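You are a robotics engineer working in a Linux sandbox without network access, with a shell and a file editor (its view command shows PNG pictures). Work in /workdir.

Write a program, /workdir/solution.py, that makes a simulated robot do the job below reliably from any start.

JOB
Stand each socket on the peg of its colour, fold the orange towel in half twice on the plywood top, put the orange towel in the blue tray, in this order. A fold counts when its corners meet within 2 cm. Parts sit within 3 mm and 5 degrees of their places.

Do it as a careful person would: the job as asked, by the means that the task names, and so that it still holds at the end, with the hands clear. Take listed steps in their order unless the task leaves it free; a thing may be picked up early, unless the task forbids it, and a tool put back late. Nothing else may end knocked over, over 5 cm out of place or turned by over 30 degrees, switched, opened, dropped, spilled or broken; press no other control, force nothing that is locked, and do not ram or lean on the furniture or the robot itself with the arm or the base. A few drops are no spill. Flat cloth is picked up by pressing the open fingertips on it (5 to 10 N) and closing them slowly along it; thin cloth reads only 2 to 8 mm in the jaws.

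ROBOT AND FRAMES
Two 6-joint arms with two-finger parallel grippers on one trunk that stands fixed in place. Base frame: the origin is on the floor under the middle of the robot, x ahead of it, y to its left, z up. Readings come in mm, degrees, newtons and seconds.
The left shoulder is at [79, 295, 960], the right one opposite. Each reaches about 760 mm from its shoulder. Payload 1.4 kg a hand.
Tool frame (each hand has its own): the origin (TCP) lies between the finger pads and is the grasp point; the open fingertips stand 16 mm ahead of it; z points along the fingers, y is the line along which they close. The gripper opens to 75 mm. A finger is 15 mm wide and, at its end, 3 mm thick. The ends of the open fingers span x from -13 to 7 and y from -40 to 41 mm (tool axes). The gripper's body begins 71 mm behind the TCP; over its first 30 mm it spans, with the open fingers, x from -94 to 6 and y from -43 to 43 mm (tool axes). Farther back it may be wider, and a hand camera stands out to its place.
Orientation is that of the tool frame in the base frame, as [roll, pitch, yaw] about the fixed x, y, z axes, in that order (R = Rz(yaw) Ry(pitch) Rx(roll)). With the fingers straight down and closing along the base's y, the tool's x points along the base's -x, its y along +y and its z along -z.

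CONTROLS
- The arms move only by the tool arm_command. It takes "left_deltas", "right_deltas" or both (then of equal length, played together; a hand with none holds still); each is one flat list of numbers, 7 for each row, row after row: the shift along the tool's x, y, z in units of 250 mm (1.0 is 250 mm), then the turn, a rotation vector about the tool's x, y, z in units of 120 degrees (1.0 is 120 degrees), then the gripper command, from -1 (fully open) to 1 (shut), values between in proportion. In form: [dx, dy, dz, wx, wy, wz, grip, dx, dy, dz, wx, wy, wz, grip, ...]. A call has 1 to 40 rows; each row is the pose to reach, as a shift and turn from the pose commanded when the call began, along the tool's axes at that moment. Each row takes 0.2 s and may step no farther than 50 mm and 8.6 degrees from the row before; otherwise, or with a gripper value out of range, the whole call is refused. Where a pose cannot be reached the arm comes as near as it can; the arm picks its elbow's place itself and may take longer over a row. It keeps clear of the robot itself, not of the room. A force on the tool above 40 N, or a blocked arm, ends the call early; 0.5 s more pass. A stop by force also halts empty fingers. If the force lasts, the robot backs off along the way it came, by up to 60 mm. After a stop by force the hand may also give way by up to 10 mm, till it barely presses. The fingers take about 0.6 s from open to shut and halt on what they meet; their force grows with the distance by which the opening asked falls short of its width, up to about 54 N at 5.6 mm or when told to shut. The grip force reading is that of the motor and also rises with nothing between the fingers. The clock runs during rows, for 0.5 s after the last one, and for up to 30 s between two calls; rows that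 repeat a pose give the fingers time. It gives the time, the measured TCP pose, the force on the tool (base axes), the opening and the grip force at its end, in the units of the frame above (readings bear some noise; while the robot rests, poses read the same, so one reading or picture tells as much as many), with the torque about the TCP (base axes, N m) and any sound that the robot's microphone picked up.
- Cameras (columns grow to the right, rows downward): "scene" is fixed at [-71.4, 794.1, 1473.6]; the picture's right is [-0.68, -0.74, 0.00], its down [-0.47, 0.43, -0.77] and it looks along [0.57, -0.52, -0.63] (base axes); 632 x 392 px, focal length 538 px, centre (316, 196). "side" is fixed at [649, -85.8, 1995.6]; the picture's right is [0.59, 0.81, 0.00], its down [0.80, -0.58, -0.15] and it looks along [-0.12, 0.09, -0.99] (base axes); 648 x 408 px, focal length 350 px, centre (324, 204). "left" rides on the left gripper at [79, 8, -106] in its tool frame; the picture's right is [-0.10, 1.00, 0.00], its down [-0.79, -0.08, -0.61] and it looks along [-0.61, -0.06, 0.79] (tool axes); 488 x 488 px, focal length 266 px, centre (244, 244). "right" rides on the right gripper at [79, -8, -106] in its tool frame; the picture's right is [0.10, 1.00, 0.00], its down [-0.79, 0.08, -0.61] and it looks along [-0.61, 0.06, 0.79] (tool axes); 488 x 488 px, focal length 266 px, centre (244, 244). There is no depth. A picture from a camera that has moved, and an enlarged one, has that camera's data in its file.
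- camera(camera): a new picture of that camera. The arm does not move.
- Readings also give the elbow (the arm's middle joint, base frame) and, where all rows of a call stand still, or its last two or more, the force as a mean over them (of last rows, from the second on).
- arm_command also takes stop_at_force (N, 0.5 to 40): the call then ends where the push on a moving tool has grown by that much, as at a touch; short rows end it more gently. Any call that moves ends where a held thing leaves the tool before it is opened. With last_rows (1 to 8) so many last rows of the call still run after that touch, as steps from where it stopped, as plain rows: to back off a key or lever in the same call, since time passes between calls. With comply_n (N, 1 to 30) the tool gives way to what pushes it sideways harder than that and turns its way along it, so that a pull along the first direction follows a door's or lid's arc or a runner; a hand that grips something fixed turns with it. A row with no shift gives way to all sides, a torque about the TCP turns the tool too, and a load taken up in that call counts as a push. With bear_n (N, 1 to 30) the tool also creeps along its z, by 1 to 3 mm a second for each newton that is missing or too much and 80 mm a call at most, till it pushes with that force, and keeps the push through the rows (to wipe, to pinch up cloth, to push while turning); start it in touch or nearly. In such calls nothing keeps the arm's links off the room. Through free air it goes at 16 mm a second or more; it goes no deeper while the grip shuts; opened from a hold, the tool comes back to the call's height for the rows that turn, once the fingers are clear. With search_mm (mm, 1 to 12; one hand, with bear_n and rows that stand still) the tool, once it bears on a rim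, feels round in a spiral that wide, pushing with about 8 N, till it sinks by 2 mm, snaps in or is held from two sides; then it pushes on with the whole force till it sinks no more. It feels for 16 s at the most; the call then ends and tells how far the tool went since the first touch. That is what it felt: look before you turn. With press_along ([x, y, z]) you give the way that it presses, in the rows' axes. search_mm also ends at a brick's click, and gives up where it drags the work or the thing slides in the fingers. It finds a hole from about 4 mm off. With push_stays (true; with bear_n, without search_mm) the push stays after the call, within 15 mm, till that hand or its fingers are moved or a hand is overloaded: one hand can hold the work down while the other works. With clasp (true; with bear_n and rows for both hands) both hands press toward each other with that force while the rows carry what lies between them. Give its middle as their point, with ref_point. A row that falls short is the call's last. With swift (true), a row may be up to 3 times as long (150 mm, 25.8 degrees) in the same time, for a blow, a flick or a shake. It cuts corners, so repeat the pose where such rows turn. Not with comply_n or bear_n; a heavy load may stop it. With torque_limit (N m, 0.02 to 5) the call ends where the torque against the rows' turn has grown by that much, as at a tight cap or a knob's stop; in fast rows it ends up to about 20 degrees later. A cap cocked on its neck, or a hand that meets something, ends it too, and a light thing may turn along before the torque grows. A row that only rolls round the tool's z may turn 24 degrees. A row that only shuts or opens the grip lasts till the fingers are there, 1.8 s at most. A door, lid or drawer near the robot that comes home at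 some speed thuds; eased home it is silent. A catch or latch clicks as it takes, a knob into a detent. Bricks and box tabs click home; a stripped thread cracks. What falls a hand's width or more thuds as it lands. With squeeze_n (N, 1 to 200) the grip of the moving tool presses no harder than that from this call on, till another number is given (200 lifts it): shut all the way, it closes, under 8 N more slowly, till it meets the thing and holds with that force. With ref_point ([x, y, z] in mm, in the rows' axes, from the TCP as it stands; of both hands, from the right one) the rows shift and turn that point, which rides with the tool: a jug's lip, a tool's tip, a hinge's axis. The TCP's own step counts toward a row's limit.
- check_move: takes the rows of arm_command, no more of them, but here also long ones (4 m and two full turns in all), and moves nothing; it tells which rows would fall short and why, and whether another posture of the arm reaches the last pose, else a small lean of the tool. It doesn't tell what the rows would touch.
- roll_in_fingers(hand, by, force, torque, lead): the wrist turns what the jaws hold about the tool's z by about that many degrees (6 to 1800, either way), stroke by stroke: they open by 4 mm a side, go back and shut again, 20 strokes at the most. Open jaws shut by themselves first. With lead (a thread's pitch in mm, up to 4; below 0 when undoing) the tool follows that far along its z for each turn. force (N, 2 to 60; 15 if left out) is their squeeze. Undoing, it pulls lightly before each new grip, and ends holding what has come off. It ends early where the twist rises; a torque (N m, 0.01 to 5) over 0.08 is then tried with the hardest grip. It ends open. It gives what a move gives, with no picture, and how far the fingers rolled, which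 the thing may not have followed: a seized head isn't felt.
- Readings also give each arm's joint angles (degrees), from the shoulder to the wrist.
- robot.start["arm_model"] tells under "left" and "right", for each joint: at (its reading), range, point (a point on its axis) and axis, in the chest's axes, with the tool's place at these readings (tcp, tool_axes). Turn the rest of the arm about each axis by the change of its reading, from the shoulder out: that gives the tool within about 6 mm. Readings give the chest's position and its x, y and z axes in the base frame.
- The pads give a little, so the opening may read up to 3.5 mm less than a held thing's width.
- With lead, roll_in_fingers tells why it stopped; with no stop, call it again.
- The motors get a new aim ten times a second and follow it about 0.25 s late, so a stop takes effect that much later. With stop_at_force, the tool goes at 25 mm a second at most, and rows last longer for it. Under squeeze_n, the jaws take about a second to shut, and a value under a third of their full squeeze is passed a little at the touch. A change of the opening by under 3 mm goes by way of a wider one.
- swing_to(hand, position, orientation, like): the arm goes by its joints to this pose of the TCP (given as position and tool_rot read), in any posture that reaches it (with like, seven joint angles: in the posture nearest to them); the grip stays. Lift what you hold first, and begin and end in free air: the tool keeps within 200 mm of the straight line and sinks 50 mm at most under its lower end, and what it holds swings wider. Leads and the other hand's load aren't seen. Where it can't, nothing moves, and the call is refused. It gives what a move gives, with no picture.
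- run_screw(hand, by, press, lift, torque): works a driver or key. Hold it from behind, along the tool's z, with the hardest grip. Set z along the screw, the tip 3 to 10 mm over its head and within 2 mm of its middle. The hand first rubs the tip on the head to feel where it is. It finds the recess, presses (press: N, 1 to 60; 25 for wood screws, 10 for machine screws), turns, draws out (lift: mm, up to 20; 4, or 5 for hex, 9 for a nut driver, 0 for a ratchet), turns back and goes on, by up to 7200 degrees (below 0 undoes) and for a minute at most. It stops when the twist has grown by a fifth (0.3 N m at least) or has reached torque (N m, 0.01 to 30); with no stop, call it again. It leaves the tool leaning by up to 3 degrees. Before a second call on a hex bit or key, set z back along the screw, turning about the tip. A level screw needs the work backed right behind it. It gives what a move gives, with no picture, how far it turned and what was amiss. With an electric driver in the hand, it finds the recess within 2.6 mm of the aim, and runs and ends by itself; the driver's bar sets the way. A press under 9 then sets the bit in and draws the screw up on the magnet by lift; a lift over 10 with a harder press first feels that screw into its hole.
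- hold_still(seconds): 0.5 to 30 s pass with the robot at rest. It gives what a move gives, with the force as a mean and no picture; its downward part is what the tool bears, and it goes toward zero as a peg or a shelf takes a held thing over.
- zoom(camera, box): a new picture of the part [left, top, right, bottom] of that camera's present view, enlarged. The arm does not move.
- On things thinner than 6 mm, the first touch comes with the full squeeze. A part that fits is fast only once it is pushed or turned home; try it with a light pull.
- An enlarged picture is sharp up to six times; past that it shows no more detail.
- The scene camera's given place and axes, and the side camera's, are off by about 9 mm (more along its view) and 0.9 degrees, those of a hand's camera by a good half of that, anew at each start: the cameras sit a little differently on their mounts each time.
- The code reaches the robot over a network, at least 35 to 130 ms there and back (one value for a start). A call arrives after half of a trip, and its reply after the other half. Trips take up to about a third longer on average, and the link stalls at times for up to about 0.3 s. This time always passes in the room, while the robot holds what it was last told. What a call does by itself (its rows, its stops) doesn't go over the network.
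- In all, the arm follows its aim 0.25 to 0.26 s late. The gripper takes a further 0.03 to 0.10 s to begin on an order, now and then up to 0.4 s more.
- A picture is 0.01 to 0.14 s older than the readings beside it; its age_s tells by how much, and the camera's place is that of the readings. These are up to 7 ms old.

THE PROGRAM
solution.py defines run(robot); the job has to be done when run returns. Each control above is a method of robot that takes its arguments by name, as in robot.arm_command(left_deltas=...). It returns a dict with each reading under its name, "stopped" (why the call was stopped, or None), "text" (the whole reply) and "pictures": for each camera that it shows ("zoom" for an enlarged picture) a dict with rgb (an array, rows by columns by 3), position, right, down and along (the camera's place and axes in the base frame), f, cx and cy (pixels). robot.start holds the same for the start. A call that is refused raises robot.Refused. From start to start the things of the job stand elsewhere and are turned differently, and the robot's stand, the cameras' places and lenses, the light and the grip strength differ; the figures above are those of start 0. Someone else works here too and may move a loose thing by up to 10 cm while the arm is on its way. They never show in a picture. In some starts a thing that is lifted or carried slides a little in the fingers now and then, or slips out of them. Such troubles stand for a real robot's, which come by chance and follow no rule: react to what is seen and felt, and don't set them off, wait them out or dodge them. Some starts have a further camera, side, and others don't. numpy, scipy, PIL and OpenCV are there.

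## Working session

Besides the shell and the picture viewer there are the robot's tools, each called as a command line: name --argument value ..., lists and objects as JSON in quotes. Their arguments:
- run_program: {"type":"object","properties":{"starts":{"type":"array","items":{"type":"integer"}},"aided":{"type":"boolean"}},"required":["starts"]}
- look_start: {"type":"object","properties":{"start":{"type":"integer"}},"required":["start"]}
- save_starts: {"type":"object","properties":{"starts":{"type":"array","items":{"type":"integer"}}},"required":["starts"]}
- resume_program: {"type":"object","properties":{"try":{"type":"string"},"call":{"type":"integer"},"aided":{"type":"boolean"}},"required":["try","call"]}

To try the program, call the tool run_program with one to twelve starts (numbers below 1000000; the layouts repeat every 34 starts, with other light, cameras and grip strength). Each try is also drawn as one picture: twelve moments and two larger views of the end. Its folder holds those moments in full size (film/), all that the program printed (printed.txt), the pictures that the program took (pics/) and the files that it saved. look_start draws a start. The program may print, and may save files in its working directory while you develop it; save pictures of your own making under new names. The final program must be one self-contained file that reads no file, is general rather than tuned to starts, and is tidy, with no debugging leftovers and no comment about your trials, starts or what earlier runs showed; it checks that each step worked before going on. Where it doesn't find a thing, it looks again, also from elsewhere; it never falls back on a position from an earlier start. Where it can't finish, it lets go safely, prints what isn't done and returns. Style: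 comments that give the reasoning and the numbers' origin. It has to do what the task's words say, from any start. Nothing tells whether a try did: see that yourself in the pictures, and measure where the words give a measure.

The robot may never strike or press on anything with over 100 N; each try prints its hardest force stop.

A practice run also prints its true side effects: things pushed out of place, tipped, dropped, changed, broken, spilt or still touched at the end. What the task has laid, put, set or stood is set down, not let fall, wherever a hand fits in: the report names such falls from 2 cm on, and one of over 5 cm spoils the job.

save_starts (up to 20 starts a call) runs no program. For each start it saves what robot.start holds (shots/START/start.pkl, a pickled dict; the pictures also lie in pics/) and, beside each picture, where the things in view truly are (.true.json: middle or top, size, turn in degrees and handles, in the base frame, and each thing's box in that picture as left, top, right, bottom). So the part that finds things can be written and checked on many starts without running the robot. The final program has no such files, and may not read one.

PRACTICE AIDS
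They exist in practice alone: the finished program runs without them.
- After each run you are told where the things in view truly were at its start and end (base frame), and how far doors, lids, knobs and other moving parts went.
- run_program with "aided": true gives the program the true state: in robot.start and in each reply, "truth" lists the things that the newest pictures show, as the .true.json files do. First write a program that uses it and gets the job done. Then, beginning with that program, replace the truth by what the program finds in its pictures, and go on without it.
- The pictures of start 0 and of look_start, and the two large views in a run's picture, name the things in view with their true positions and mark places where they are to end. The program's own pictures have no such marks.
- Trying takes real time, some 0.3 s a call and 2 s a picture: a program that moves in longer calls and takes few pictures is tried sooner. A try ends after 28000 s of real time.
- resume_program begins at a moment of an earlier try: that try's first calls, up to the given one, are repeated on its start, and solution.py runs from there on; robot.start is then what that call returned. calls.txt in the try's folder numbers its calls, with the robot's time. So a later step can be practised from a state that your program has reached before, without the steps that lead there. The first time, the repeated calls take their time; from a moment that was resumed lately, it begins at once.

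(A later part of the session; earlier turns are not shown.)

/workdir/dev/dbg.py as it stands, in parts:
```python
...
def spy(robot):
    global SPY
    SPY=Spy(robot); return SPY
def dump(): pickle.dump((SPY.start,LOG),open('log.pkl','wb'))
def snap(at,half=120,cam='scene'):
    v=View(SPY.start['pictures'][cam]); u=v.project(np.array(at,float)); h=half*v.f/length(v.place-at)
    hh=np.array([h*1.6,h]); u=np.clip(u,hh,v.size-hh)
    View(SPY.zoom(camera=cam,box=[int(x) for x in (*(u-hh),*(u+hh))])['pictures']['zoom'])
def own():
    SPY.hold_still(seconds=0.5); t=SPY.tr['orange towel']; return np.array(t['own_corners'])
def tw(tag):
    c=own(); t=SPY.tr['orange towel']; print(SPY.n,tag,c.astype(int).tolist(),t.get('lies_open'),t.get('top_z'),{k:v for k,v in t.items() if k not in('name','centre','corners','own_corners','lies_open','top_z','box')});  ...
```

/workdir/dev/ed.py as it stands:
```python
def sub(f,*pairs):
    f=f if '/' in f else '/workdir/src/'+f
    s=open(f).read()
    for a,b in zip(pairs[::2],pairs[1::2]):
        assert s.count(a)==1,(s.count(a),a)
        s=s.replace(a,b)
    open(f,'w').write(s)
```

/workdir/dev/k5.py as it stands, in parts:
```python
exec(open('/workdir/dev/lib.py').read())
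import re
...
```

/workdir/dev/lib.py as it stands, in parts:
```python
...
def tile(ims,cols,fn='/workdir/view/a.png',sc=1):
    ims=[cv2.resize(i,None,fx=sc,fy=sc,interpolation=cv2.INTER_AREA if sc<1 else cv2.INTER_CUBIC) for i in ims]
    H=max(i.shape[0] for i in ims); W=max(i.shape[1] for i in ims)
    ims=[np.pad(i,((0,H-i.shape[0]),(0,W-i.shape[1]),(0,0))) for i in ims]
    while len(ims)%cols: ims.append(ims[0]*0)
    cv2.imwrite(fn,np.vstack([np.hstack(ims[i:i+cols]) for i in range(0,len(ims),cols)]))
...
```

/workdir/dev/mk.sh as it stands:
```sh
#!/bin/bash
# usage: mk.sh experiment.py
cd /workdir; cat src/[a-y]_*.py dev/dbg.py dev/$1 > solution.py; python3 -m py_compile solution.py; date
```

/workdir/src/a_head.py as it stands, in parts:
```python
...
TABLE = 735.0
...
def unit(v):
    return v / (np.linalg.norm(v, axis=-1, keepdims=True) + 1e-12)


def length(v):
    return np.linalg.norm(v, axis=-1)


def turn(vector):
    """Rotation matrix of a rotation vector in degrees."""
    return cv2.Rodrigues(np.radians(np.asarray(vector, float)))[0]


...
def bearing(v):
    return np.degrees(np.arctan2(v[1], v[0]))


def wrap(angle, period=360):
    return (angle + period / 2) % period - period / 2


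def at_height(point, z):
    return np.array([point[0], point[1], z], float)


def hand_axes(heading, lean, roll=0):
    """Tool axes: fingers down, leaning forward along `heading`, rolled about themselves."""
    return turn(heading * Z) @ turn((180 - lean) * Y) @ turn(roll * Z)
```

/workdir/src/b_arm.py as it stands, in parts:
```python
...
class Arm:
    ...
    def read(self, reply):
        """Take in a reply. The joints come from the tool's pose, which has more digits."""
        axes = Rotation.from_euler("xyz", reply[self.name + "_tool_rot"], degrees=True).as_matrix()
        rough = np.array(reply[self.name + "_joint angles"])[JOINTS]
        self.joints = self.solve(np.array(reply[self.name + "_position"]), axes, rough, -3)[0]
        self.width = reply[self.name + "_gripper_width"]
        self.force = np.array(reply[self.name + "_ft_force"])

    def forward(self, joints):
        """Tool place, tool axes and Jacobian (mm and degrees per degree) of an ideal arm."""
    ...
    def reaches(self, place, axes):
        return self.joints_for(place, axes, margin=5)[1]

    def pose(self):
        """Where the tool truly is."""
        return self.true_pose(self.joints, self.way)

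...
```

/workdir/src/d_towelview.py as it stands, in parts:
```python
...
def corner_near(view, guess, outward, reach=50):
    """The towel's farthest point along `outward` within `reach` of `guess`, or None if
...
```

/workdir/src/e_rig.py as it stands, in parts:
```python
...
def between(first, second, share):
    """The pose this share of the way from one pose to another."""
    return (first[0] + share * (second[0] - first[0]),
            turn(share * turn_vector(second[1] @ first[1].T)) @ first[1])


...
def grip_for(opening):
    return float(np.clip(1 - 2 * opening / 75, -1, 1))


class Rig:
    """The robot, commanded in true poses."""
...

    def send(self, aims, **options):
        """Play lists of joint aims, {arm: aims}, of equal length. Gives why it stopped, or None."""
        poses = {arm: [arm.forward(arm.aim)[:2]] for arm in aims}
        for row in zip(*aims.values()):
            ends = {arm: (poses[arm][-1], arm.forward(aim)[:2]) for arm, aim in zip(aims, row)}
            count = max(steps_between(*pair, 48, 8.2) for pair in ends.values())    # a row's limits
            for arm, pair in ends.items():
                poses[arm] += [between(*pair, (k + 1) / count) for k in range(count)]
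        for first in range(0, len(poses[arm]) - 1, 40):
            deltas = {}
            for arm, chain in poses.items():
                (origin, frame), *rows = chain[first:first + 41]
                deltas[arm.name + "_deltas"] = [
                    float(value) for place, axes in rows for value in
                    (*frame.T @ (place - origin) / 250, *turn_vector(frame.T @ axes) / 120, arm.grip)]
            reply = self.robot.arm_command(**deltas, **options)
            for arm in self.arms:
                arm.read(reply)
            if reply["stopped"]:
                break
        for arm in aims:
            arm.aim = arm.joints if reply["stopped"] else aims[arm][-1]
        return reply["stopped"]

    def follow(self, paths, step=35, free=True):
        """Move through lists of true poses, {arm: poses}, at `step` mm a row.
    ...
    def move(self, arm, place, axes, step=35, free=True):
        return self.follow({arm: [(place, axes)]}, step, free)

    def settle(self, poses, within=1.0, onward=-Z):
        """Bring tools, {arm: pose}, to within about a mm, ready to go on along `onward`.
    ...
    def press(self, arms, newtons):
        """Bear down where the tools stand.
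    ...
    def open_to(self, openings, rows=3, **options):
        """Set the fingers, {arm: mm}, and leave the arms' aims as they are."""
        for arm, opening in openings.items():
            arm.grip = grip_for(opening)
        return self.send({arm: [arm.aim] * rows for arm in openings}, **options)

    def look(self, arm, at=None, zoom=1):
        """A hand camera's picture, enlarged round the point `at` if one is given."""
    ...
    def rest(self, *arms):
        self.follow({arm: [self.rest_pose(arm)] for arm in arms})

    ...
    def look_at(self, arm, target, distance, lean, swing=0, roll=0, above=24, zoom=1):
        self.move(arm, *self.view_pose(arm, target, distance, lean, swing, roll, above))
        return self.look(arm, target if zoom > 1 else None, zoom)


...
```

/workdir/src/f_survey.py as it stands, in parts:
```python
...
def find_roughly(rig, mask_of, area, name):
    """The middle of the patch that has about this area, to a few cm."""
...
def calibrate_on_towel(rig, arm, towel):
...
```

run_program --starts '[7,14,22,24,16,28]' --aided true

```text
start 7: the program ran to its end; ended at 297 s after 165 calls; force stops 0; side effects: none; picture: runs/008_start7/film.png
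truly, at the start (base frame, mm): orange banded socket middle [367.0, 231.0, 754.0], turned -172.0 degrees; purple banded socket middle [397.0, 293.0, 754.0], turned -173.0 degrees; yellow banded socket middle [439.0, 382.0, 754.0], turned 86.0 degrees; green banded socket middle [494.0, 340.0, 754.0], turned -60.0 degrees; blue banded socket middle [416.0, 119.0, 754.0], turned -133.0 degrees; red banded socket middle [466.0, 200.0, 754.0], turned -31.0 degrees; white banded socket middle [499.0, 432.0, 754.0], turned 178.0 degrees; orange towel middle [530.0, -135.0, 736.0], its own corners [[350.0, 29.0, 736.0], [395.0, -338.0, 736.0], [710.0, -300.0, 736.0], [664.0, 68.0, 736.0]], 99% lying open; plywood top top [580.0, -120.0, 735.0], turned -90.0 degrees; blue tray top [545.0, -523.0, 739.0], turned -106.0 degrees; socket set leaflet middle [691.0, 292.0, 868.0], turned -91.0 degrees
truly, at the end (base frame, mm): orange banded socket middle [367.0, 231.0, 754.0], turned -172.0 degrees; purple banded socket middle [397.0, 293.0, 754.0], turned -173.0 degrees; yellow banded socket middle [439.0, 382.0, 754.0], turned 86.0 degrees; green banded socket middle [494.0, 340.0, 754.0], turned -60.0 degrees; blue banded socket middle [416.0, 119.0, 754.0], turned -133.0 degrees; red banded socket middle [466.0, 200.0, 754.0], turned -31.0 degrees; white banded socket middle [499.0, 432.0, 754.0], turned 178.0 degrees; orange towel middle [458.0, -223.0, 737.0], its own corners [[289.0, -74.0, 703.0], [334.0, -400.0, 736.0], [627.0, -387.0, 736.0], [584.0, -15.0, 736.0]], 90% lying open; plywood top top [580.0, -120.0, 735.0], turned -90.0 degrees; blue tray top [545.0, -523.0, 739.0], turned -106.0 degrees; blue tray middle [545.0, -523.0, 750.0], turned -106.0 degrees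; socket set leaflet middle [691.0, 292.0, 868.0], turned -91.0 degrees
[2, 2, 2, 2, 2, 1, 0]
  [27 row 4 (right hand): the held thing left the tool]
across op 28 F 8 rate 4 lean 0 f 10 z 0 w 19.2 2.0 True
along op 40 F 4 rate 4 lean 25 f 7 z 1 w 2.2 2.2 True
edge op 40 F 4 rate 1.5 lean 25 f 6 z 0 w 2.2 2.2 True
along op 55 F 8 rate 4 lean 0 f 9 z 1 w 10.1 10.1 True
across op 40 F 4 rate 1.5 lean 0 f 6 z 1 w 2.2 2.2 True
along op 55 F 8 rate 4 lean 0 f 7 z 1 w 3.2 3.2 True
edge op 28 F 8 rate 1.5 lean 0 f 9 z 0 w 1.8 1.8 True
  [129 row 13 (right hand): the held thing left the tool]
across op 55 F 4 rate 4 lean 25 f 8 z 1 w 7.8 3.4 True
across op 28 F 8 rate 1.5 lean 0 f 11 z 0 w 1.7 1.7 True
along op 55 F 4 rate 1.5 lean 0 f 6 z 1 w 2.5 2.5 True

start 14: the program ran to its end; ended at 302 s after 161 calls; force stops 0; side effects: none; picture: runs/008_start14/film.png
truly, at the start (base frame, mm): orange banded socket middle [444.0, 333.0, 754.0], turned -75.0 degrees; purple banded socket middle [408.0, 106.0, 754.0], turned 89.0 degrees; yellow banded socket middle [469.0, 260.0, 754.0], turned 16.0 degrees; green banded socket middle [478.0, 411.0, 754.0], turned 109.0 degrees; blue banded socket middle [453.0, 165.0, 754.0], turned -161.0 degrees; red banded socket middle [384.0, 347.0, 754.0], turned 74.0 degrees; white banded socket middle [366.0, 176.0, 754.0], turned 76.0 degrees; orange towel middle [530.0, -85.0, 736.0], its own corners [[350.0, 79.0, 736.0], [395.0, -288.0, 736.0], [710.0, -250.0, 736.0], [664.0, 118.0, 736.0]], 99% lying open; plywood top top [580.0, -70.0, 735.0], turned -90.0 degrees; blue tray top [531.0, -452.0, 739.0], turned -84.0 degrees; socket set leaflet middle [734.0, 335.0, 868.0], turned -90.0 degrees
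truly, at the end (base frame, mm): orange banded socket middle [444.0, 333.0, 754.0], turned -75.0 degrees; purple banded socket middle [408.0, 106.0, 754.0], turned 89.0 degrees; yellow banded socket middle [469.0, 260.0, 754.0], turned 16.0 degrees; green banded socket middle [478.0, 411.0, 754.0], turned 109.0 degrees; blue banded socket middle [453.0, 165.0, 754.0], turned -161.0 degrees; red banded socket middle [384.0, 347.0, 754.0], turned 74.0 degrees; white banded socket middle [366.0, 176.0, 754.0], turned 76.0 degrees; orange towel middle [456.0, -151.0, 738.0], its own corners [[293.0, 21.0, 729.0], [337.0, -287.0, 756.0], [605.0, -308.0, 736.0], [609.0, 35.0, 736.0]], 86% lying open; plywood top top [580.0, -70.0, 735.0], turned -90.0 degrees; blue tray top [531.0, -452.0, 739.0], turned -84.0 degrees; blue tray middle [531.0, -452.0, 750.0], turned -84.0 degrees
[2, 3, 2, 2, 2, 1, 1]
across op 28 F 8 rate 4 lean 25 f 10 z 1 w 2.4 2.4 True
along op 40 F 8 rate 1.5 lean 0 f 9 z 2 w 2.9 2.9 True
  [55 row 11 (right hand): the held thing left the tool]
edge op 28 F 8 rate 1.5 lean 0 f 8 z 1 w 16.1 1.8 True
across op 28 F 8 rate 1.5 lean 25 f 11 z 2 w 2.0 0.0 True
along op 55 F 4 rate 1.5 lean 25 f 8 z 2 w 2.4 2.4 True
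edge op 55 F 4 rate 4 lean 0 f 5 z 1 w 2.4 2.4 True
along op 28 F 8 rate 1.5 lean 25 f 11 z 2 w 1.8 0.0 True
across op 28 F 4 rate 4 lean 0 f 6 z 2 w 2.9 2.9 True
edge op 28 F 4 rate 4 lean 25 f 7 z 4 w 2.2 2.2 True
edge op 55 F 4 rate 4 lean 25 f 7 z 2 w 2.9 2.9 True

start 22: the program ran to its end; ended at 369 s after 164 calls; force stops 0; side effects: none; picture: runs/008_start22/film.png
truly, at the start (base frame, mm): orange banded socket middle [360.0, 418.0, 754.0], turned -12.0 degrees; purple banded socket middle [284.0, 426.0, 754.0], turned -123.0 degrees; yellow banded socket middle [320.0, 167.0, 754.0], turned -56.0 degrees; green banded socket middle [367.0, 337.0, 754.0], turned 7.0 degrees; blue banded socket middle [351.0, 284.0, 754.0], turned -12.0 degrees; red banded socket middle [380.0, 140.0, 754.0], turned 143.0 degrees; white banded socket middle [397.0, 505.0, 754.0], turned -53.0 degrees; orange towel middle [480.0, -85.0, 736.0], its own corners [[300.0, 79.0, 736.0], [345.0, -288.0, 736.0], [660.0, -250.0, 736.0], [614.0, 117.0, 736.0]], 99% lying open; plywood top top [530.0, -70.0, 735.0], turned -90.0 degrees; blue tray top [445.0, -459.0, 739.0], turned -101.0 degrees; socket set leaflet middle [666.0, 337.0, 868.0], turned -92.0 degrees
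truly, at the end (base frame, mm): orange banded socket middle [360.0, 418.0, 754.0], turned -12.0 degrees; purple banded socket middle [284.0, 426.0, 754.0], turned -123.0 degrees; yellow banded socket middle [320.0, 167.0, 754.0], turned -56.0 degrees; green banded socket middle [367.0, 337.0, 754.0], turned 7.0 degrees; blue banded socket middle [351.0, 284.0, 754.0], turned -12.0 degrees; red banded socket middle [380.0, 140.0, 754.0], turned 143.0 degrees; white banded socket middle [397.0, 505.0, 754.0], turned -53.0 degrees; orange towel middle [421.0, -154.0, 738.0], its own corners [[249.0, 7.0, 734.0], [379.0, -250.0, 749.0], [564.0, -337.0, 736.0], [565.0, 37.0, 736.0]], 87% lying open; plywood top top [530.0, -70.0, 735.0], turned -90.0 degrees; blue tray top [445.0, -459.0, 739.0], turned -101.0 degrees; blue tray middle [445.0, -459.0, 750.0], turned -101.0 degrees; socket set leaflet middle [666.0, 337.0, 868.0], turned -92.0 degrees
[2, 3, 2, 1, 2, 0, 1]
along op 28 F 4 rate 1.5 lean 25 f 7 z 2 w 1.5 0.0 True
edge op 55 F 8 rate 1.5 lean 25 f 11 z -0 w 2.3 2.3 True
along op 55 F 4 rate 4 lean 25 f 8 z 1 w 3.4 3.4 True
edge op 55 F 4 rate 1.5 lean 0 f 7 z 0 w 2.3 2.3 True
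across op 28 F 4 rate 1.5 lean 0 f 5 z 0 w 1.5 0.0 True
along op 28 F 4 rate 1.5 lean 25 f 7 z 1 w 1.5 1.1 True
edge op 40 F 4 rate 4 lean 0 f 6 z 1 w 2.3 2.3 True
along op 55 F 4 rate 4 lean 0 f 6 z 2 w 2.3 2.3 True
across op 40 F 8 rate 1.5 lean 25 f 12 z 1 w 2.3 2.3 True
along op 28 F 8 rate 4 lean 0 f 9 z 1 w 3.0 3.0 True

start 24: the program ran to its end; ended at 297 s after 166 calls; force stops 0; side effects: none; picture: runs/008_start24/film.png
truly, at the start (base frame, mm): orange banded socket middle [402.0, 138.0, 754.0], turned 116.0 degrees; purple banded socket middle [471.0, 224.0, 754.0], turned 153.0 degrees; yellow banded socket middle [448.0, 375.0, 754.0], turned 123.0 degrees; green banded socket middle [477.0, 164.0, 754.0], turned 11.0 degrees; blue banded socket middle [358.0, 266.0, 754.0], turned 155.0 degrees; red banded socket middle [433.0, 313.0, 754.0], turned 51.0 degrees; white banded socket middle [447.0, 466.0, 754.0], turned 58.0 degrees; orange towel middle [530.0, -85.0, 736.0], its own corners [[350.0, 79.0, 736.0], [395.0, -288.0, 736.0], [710.0, -250.0, 736.0], [664.0, 117.0, 736.0]], 99% lying open; plywood top top [580.0, -70.0, 735.0], turned -90.0 degrees; blue tray top [513.0, -465.0, 739.0], turned -76.0 degrees
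truly, at the end (base frame, mm): orange banded socket middle [402.0, 138.0, 754.0], turned 116.0 degrees; purple banded socket middle [471.0, 224.0, 754.0], turned 153.0 degrees; yellow banded socket middle [448.0, 375.0, 754.0], turned 123.0 degrees; green banded socket middle [477.0, 164.0, 754.0], turned 11.0 degrees; blue banded socket middle [358.0, 266.0, 754.0], turned 155.0 degrees; red banded socket middle [433.0, 313.0, 754.0], turned 51.0 degrees; white banded socket middle [447.0, 466.0, 754.0], turned 58.0 degrees; orange towel middle [448.0, -174.0, 737.0], its own corners [[294.0, -20.0, 699.0], [318.0, -339.0, 738.0], [610.0, -300.0, 738.0], [585.0, 24.0, 736.0]], 87% lying open; plywood top top [580.0, -70.0, 735.0], turned -90.0 degrees; blue tray top [513.0, -465.0, 739.0], turned -76.0 degrees; blue tray middle [513.0, -465.0, 750.0], turned -76.0 degrees
[2, 4, 3, 2, 2, 2, 1]
across op 55 F 4 rate 1.5 lean 25 f 5 z 1 w 2.0 2.0 True
edge op 55 F 4 rate 1.5 lean 0 f 6 z 0 w 2.2 2.2 True
across op 28 F 4 rate 4 lean 25 f 8 z 0 w 1.4 1.4 True
across op 28 F 4 rate 4 lean 25 f 6 z 1 w 4.1 1.9 True
along op 55 F 4 rate 4 lean 25 f 8 z 1 w 2.6 2.6 True
along op 28 F 8 rate 4 lean 25 f 12 z 1 w 2.6 2.6 True
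  [117 row 12 (right hand): the held thing left the tool]
along op 55 F 8 rate 4 lean 25 f 9 z 1 w 10.0 3.6 True
  [131 row 12 (right hand): the held thing left the tool]
across op 28 F 8 rate 1.5 lean 25 f 10 z 1 w 11.7 1.7 True
along op 28 F 8 rate 4 lean 0 f 9 z 1 w 2.0 2.0 True
edge op 55 F 8 rate 1.5 lean 25 f 9 z 1 w 2.4 2.4 True

start 16: the program ran to its end; ended at 336 s after 163 calls; force stops 0; side effects: none; picture: runs/008_start16/film.png
truly, at the start (base frame, mm): orange banded socket middle [403.0, 542.0, 754.0], turned 162.0 degrees; purple banded socket middle [349.0, 279.0, 754.0], turned -16.0 degrees; yellow banded socket middle [431.0, 261.0, 754.0], turned -140.0 degrees; green banded socket middle [397.0, 182.0, 754.0], turned -163.0 degrees; blue banded socket middle [371.0, 365.0, 754.0], turned -144.0 degrees; red banded socket middle [426.0, 435.0, 754.0], turned -36.0 degrees; white banded socket middle [471.0, 511.0, 754.0], turned -59.0 degrees; orange towel middle [480.0, -35.0, 736.0], its own corners [[300.0, 129.0, 736.0], [345.0, -238.0, 736.0], [660.0, -200.0, 736.0], [614.0, 167.0, 736.0]], 99% lying open; plywood top top [530.0, -20.0, 735.0], turned -90.0 degrees; blue tray top [516.0, -402.0, 739.0], turned -79.0 degrees
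truly, at the end (base frame, mm): orange banded socket middle [403.0, 542.0, 754.0], turned 162.0 degrees; purple banded socket middle [349.0, 279.0, 754.0], turned -16.0 degrees; yellow banded socket middle [431.0, 261.0, 754.0], turned -140.0 degrees; green banded socket middle [397.0, 182.0, 754.0], turned -163.0 degrees; blue banded socket middle [371.0, 365.0, 754.0], turned -144.0 degrees; red banded socket middle [426.0, 435.0, 754.0], turned -36.0 degrees; white banded socket middle [471.0, 511.0, 754.0], turned -59.0 degrees; orange towel middle [391.0, -112.0, 737.0], its own corners [[252.0, 44.0, 690.0], [285.0, -265.0, 736.0], [555.0, -257.0, 738.0], [531.0, 81.0, 736.0]], 84% lying open; plywood top top [530.0, -20.0, 735.0], turned -90.0 degrees; blue tray top [516.0, -402.0, 739.0], turned -79.0 degrees; blue tray middle [516.0, -402.0, 750.0], turned -79.0 degrees; socket set leaflet middle [653.0, 383.0, 868.0], turned -91.0 degrees
[2, 3, 2, 2, 2, 1, 1]
across op 55 F 4 rate 1.5 lean 25 f 6 z 2 w 2.3 2.0 True
edge op 40 F 8 rate 4 lean 25 f 11 z 2 w 2.3 2.3 True
along op 55 F 8 rate 1.5 lean 0 f 11 z 2 w 2.3 2.3 True
along op 55 F 8 rate 4 lean 0 f 8 z 2 w 3.2 2.3 True
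edge op 28 F 4 rate 4 lean 0 f 6 z 2 w 0.0 0.0 True
edge op 28 F 4 rate 1.5 lean 25 f 8 z 2 w 2.0 2.0 True
along op 55 F 8 rate 4 lean 25 f 11 z 2 w 2.6 2.6 True
across op 40 F 8 rate 1.5 lean 0 f 10 z 2 w 2.0 2.0 True
across op 40 F 4 rate 1.5 lean 0 f 6 z 2 w 2.3 2.3 True
across op 55 F 4 rate 1.5 lean 25 f 10 z 2 w 2.9 2.9 True

start 28: the program ran to its end; ended at 283 s after 162 calls; force stops 0; side effects: none; picture: runs/008_start28/film.png
truly, at the start (base frame, mm): orange banded socket middle [432.0, 196.0, 754.0], turned -112.0 degrees; purple banded socket middle [391.0, 138.0, 754.0], turned -68.0 degrees; yellow banded socket middle [402.0, 242.0, 754.0], turned 148.0 degrees; green banded socket middle [479.0, 303.0, 754.0], turned 87.0 degrees; blue banded socket middle [423.0, 310.0, 754.0], turned -104.0 degrees; red banded socket middle [444.0, 125.0, 754.0], turned -11.0 degrees; white banded socket middle [368.0, 352.0, 754.0], turned -45.0 degrees; orange towel middle [530.0, -135.0, 736.0], its own corners [[350.0, 29.0, 736.0], [395.0, -338.0, 736.0], [710.0, -300.0, 736.0], [664.0, 68.0, 736.0]], 99% lying open; plywood top top [580.0, -120.0, 735.0], turned -90.0 degrees; blue tray top [536.0, -493.0, 739.0], turned -83.0 degrees
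truly, at the end (base frame, mm): orange banded socket middle [432.0, 196.0, 754.0], turned -112.0 degrees; purple banded socket middle [391.0, 138.0, 754.0], turned -68.0 degrees; yellow banded socket middle [402.0, 242.0, 754.0], turned 148.0 degrees; green banded socket middle [479.0, 303.0, 754.0], turned 87.0 degrees; blue banded socket middle [423.0, 310.0, 754.0], turned -104.0 degrees; red banded socket middle [444.0, 125.0, 754.0], turned -11.0 degrees; white banded socket middle [368.0, 352.0, 754.0], turned -45.0 degrees; orange towel middle [449.0, -237.0, 739.0], its own corners [[298.0, -106.0, 681.0], [354.0, -415.0, 739.0], [615.0, -346.0, 736.0], [561.0, -26.0, 736.0]], 79% lying open; plywood top top [580.0, -120.0, 735.0], turned -90.0 degrees; blue tray top [536.0, -493.0, 739.0], turned -83.0 degrees; blue tray middle [536.0, -493.0, 750.0], turned -83.0 degrees
[2, 3, 1, 2, 2, 1, 1]
across op 55 F 4 rate 4 lean 25 f 6 z 1 w 2.9 2.9 True
across op 40 F 4 rate 4 lean 0 f 5 z 0 w 0.0 0.0 True
along op 40 F 4 rate 4 lean 0 f 5 z 1 w 2.2 2.2 True
along op 28 F 8 rate 1.5 lean 25 f 11 z 1 w 2.0 2.2 True
along op 40 F 4 rate 4 lean 25 f 7 z 2 w 2.6 2.6 True
along op 40 F 8 rate 1.5 lean 0 f 8 z 1 w 2.6 2.6 True
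across op 28 F 8 rate 4 lean 25 f 10 z 1 w 1.9 1.9 True
along op 40 F 4 rate 1.5 lean 0 f 5 z 1 w 2.6 2.6 True
across op 28 F 4 rate 4 lean 0 f 9 z 1 w 2.6 2.2 True
along op 28 F 4 rate 1.5 lean 0 f 5 z 2 w 2.9 2.9 True
```

```bash
cd /workdir && cat > dev/sh.py <<'E'
# usage: sh.py cols scale run:sel ...   (sel: python slice/list on the logged views)
exec(open('/workdir/dev/lib.py').read())
import sys
ims=[]
for a in sys.argv[3:]:
    d,sel=a.split('=')
    L=pickle.load(open(glob.glob(f'/workdir/runs/{d}/log.pkl')[0],'rb'))[1]
    if sel[0]=='n':
        lo,hi=map(int,sel[1:].split('-')); L=[l for l in L if lo<=l['n']<=hi]
    else: L=[L[i] for i in eval(f'np.r_[{sel}]')]
    for l in L:
        im=np.ascontiguousarray(l['picture']['rgb'][:,:,::-1]); 
        if im.shape[1]>488: im=cv2.resize(im,None,fx=488/im.shape[1],fy=488/im.shape[1],interpolation=cv2.INTER_AREA)
        cv2.putText(im,f"{d[4:]} {l['n']}",(3,20),0,.7,(0,255,255),2); ims.append(im)
tile(ims,int(sys.argv[1]),sc=float(sys.argv[2]))
E
python3 dev/sh.py 6 .55 008_start7=13,14,16,17,22,23 008_start22=13,14,19,20,28,29 008_start16=13,14,31,32,34,35
```

```text
(no output)
```

View /workdir/view/a.png

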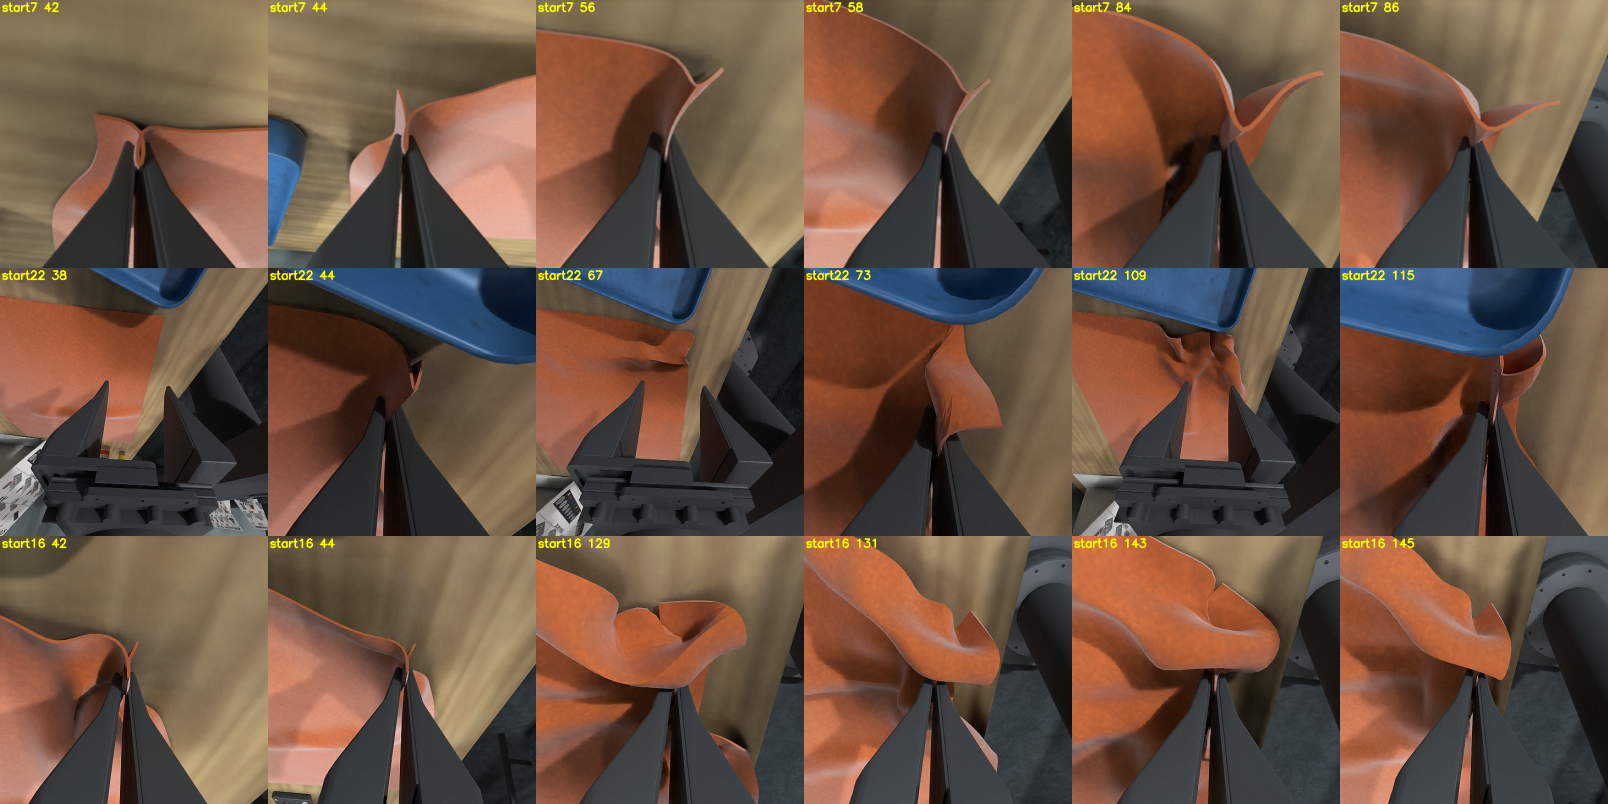

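```bash
cd /workdir && cat > src/g_cloth.py <<'E'
# ---------------------------------------------------------------- handling cloth

TIP = np.array([4, 0, 16.])


def tip_pose(arm, tip, axes):
    """The pose with the fingertips at `tip`, leaning outward as far as the reach demands."""
    hinge = np.cross(unit(at_height(tip - arm.base, 0)), Z)
    for lean in range(0, 45, 3):
        leaning = turn(lean * hinge) @ axes
        if arm.reaches(tip - leaning @ TIP, leaning):
            return tip - leaning @ TIP, leaning
    return tip - axes @ TIP, axes


def close_slowly(rig, arm, newtons):
    """Shut the fingers along the cloth. A pleat that gives way ends a call and with it
    the push, so press anew and go on."""
    for _ in range(4):
        rig.press([arm], newtons)
        openings = [*np.arange(arm.width - 3.2, 0, -3.2), 0, 0]
        if not rig.send({arm: [arm.aim] * len(openings)}, grips=[grip_for(mm) for mm in openings]):
            return


def pinch(rig, arm, tip, axes, opening, newtons=6):
    place, axes = tip_pose(arm, tip, axes)
    arm.grip = grip_for(opening)
    rig.move(arm, place + 20 * Z, axes, 25)
    rig.settle({arm: (place + 18 * Z, axes)}, 2.5)
    rig.move(arm, place - Z, axes, 6, False)
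    close_slowly(rig, arm, newtons)


E
cat > /tmp/ed1.py <<'E'
exec(open('/workdir/dev/ed.py').read())
sub('e_rig.py','''    def send(self, aims, **options):
        """Play lists of joint aims, {arm: aims}, of equal length. Gives why it stopped, or None."""
        poses = {arm: [arm.forward(arm.aim)[:2]] for arm in aims}
        for row in zip(*aims.values()):''','''    def send(self, aims, grips=None, **options):
        """Play lists of joint aims, {arm: aims}, of equal length. Gives why it stopped, or None."""
        poses = {arm: [arm.forward(arm.aim)] for arm in aims}
        for number, row in enumerate(zip(*aims.values())):''','''                poses[arm] += [between(*pair, (k + 1) / count) for k in range(count)]''','''                arm.grip = grips[number] if grips else arm.grip
                poses[arm] += [(*between(*pair, (k + 1) / count), arm.grip) for k in range(count)]''',
'(origin, frame), *rows =','(origin, frame, _), *rows =','for place, axes in rows for value in','for place, axes, grip in rows for value in','/ 120, arm.grip)]','/ 120, grip)]',
'''        for arm in aims:
            arm.aim = arm.joints if reply["stopped"] else aims[arm][-1]
''','''        for arm in aims:
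            arm.aim = arm.joints if reply["stopped"] else aims[arm][-1]
''')
E
python3 /tmp/ed1.py; cat > dev/e7.py <<'E'
def rigid(A,B):
    a=A[:,0]+1j*A[:,1]; b=B[:,0]+1j*B[:,1]; r=np.sum((b-b.mean())*np.conj(a-a.mean())); r/=abs(r)
    def f(p):
        z=(p[...,0]+1j*p[...,1]-a.mean())*r+b.mean(); return np.stack([z.real,z.imag,0*z.real+TABLE],-1)
    return f
VAR={(300,129):0,(350,129):1,(350,29):2,(300,79):3,(350,79):4,(400,179):5,(300,179):6,(350,179):7}
def run(robot):
    rig=Rig(spy(robot)); L,Rr=rig.arms
    try:
        rig.rest(*rig.arms)
        towel=find_roughly(rig,cloth_mask,117000,'towel')
        C=own(); var=VAR[int(C[0,0]),int(C[0,1])]; T={}
        for arm in rig.arms:
            _,pl,m=calibrate_on_towel(rig,arm,towel); P=np.array([p for k,p in pl.items() if k[0]=='corner' and length(C-p).min()<30])
            T[arm]=rigid(np.array([C[length(C-p).argmin()] for p in P]),P); rig.rest(arm)
        mode1,hrel,mode2,carry=[('along',8,'edge','low'),('edge',8,'across','high'),('along',22,'across','low'),('edge',22,'edge','high'),('diag',8,'along','corner'),('diag',22,'edge','centre'),('edge2',8,'edge','corner'),('edge2',22,'along','low')][var]
        print(SPY.n,'variant',mode1,hrel,mode2,carry)
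        u=unit(C[2]-C[1]); v=np.cross(Z,u)
        opening,inset,side,roll,back,sback={'along':(40,10,27,0,10,47),'edge':(40,15,20,90,30,20),'edge2':(40,6,20,90,22,20),'diag':(44,13,13,45,26,26)}[mode1]
        tips={};R={}
        for arm in rig.arms: R[arm]=hand_axes(bearing(u),0,roll*arm.side*(-1 if mode1=='diag' else 1)); arm.grip=grip_for(opening)
        rig.follow({arm:[(c+90*Z-30*arm.side*v+25*u,R[arm])] for arm,c in zip(rig.arms,C)})
        for k,arm in enumerate(rig.arms):
            for attempt in range(2):
                c=T[arm](C[k]); s=corner_near(rig.look(arm),c+Z,unit(arm.side*v-u))
                tips[arm]=at_height((c if s is None else s)-side*arm.side*v+inset*u,TABLE)
                pinch(rig,arm,tips[arm],R[arm],opening); print('w',arm.width)
                if arm.width>1.3: break
                arm.grip=grip_for(opening); rig.move(arm,tips[arm]+90*Z,R[arm])
        far=max(C[:,0].min()+185,520); x=min(far-235,C[0,0]); mid=at_height((tips[L]+tips[Rr])/2,TABLE); mid[0]=x; half=185-sback-1
        rig.follow({a:[tip_pose(a,tips[a]+20*Z,R[a]),tip_pose(a,T[a](mid+a.side*half*Y)+135*Z,turn(-bearing(u)*Z)@R[a])] for a in rig.arms},15)
        for a in rig.arms: R[a]=turn(-bearing(u)*Z)@R[a]
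        F=tw('lifted'); snap(C.mean(0),200); print('w',L.width,Rr.width)
        for arm in rig.arms: rig.look(arm)
        def go(way,step):
            rig.follow({a:[tip_pose(a,T[a](f-sback*a.side*np.cross(Z,u2)-(back+d)*u2)+h*Z,R[a]) for d,h in way] for a,f in zip(rig.arms,F[[3,2]])},step)
        u2=np.cross(unit(F[3]-F[2]),Z); go(((135,125),(50,60)),15)
        F=tw('over'); snap(C.mean(0),200)
        for arm in rig.arms: rig.look(arm)
        u2=np.cross(unit(F[3]-F[2]),Z); go(((12,28),(hrel/4-2,hrel)),10)
        tw('laid')
        for arm in rig.arms: rig.look(arm,arm.pose()[0],1.5)
        rig.open_to({a:25 for a in rig.arms},2)
        go(((-10,40),(-20,90)),15)
        for arm in rig.arms: rig.look(arm)
        rig.rest(*rig.arms); F=tw('fold1'); snap(F.mean(0)-80*X,130); print('   gaps',F[0]-F[3],F[1]-F[2])
        arm=Rr; v=unit(at_height(F[3]-F[2],0)); u=np.cross(v,Z)
        outer=min(F[1]@v,F[2]@v)-F[2]@v; inner=max(F[1]@v,F[2]@v)-F[2]@v
        opening,inset,roll,back={'edge':(50,outer+20,0,35),'across':(50,inner+31,0,50),'along':(50,inner+14,-90,14)}[mode2]
        R=hand_axes(bearing(u),0,roll); tip=T[arm](F[2]-72*u+inset*v); arm.grip=grip_for(opening)
        rig.move(arm,*tip_pose(arm,tip+90*Z,R)); rig.look(arm)
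        pinch(rig,arm,tip,R,opening); print('w',arm.width); rig.look(arm)
        rig.follow({arm:[tip_pose(arm,tip+20*Z,R),tip_pose(arm,tip+140*Z-10*v,R)]},15); print('w',arm.width)
        F=tw('lifted'); rig.look(arm); snap(tip+100*v+50*Z,130)
        v=unit(at_height(F[3]-72*u-tip,0)); 
        def go(way,step): rig.follow({arm:[tip_pose(arm,T[arm](F[3]-72*u-(back+d)*v)+h*Z,R) for d,h in way]},step)
        go(((150,140),(55,70)),15); F=tw('over'); rig.look(arm); snap(tip+150*v+30*Z,130)
        go(((12,32),(0,14)),10); tw('laid'); rig.look(arm); rig.open_to({arm:30},2); go(((-10,45),(-20,120)),15); rig.look(arm)
        rig.rest(arm); F=tw('fold2'); print('   gaps',(F-F[3])[:3,:2].tolist()); snap(F[3]-80*u-90*v,90)
        rig.look_at(arm,F[3]-80*u-90*v,330,0)
        tr=SPY.tr['blue tray']; tc=T[arm](np.array(tr.get('top') or tr['centre'])); yaw=wrap(tr['yaw'],90); tv=turn(yaw*Z)@Y; tu=turn(yaw*Z)@X
        a,b,roll={'low':(0,-65,0),'high':(0,-65,0),'centre':(-55,-68,45),'corner':(55,65,45)}[carry]
        mid=T[arm](F[3]-80*u-92*v); tip=mid+a*u+b*v; R=hand_axes(bearing(u),0,roll); R2=hand_axes(yaw,0,roll); arm.grip=grip_for(55)
        rig.move(arm,*tip_pose(arm,tip+70*Z,R)); pinch(rig,arm,tip,R,55,8); print('w',arm.width); rig.look(arm)
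        end=tc+a*tu+b*tv; d=unit(a*tu+b*tv)
        if carry=='low': way=[(tip+25*Z,R),(tip+75*Z-10*v,R),(end-170*d+90*Z,R2),(end-40*d+60*Z,R2),(end+16*Z,R2)]
        else:
            n=2*length(end-tc)+15; way=[(tip+25*Z,R),(mid+(n+50)*Z,R),(end-(n+10)*d+(n+50)*Z,R2),(end-n*d+n*Z,R2),(end-.4*n*d+.55*n*Z,R2),(end+16*Z,R2)]
        rig.follow({arm:[tip_pose(arm,*w) for w in way[:3]]},15); tw('carried'); print('w',arm.width); snap(way[2][0]-60*Z,130); rig.look(arm)
        rig.follow({arm:[tip_pose(arm,*w) for w in way[3:]]},12); rig.open_to({arm:45},2); rig.move(arm,*tip_pose(arm,end+120*Z,R2),15)
        rig.look_at(arm,tc,380,0); F=tw('end'); print('   gaps',(F-F[3])[:3,:2].tolist())
    finally: dump()
E
dev/mk.sh e7.py
```

```text
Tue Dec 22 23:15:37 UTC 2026
```

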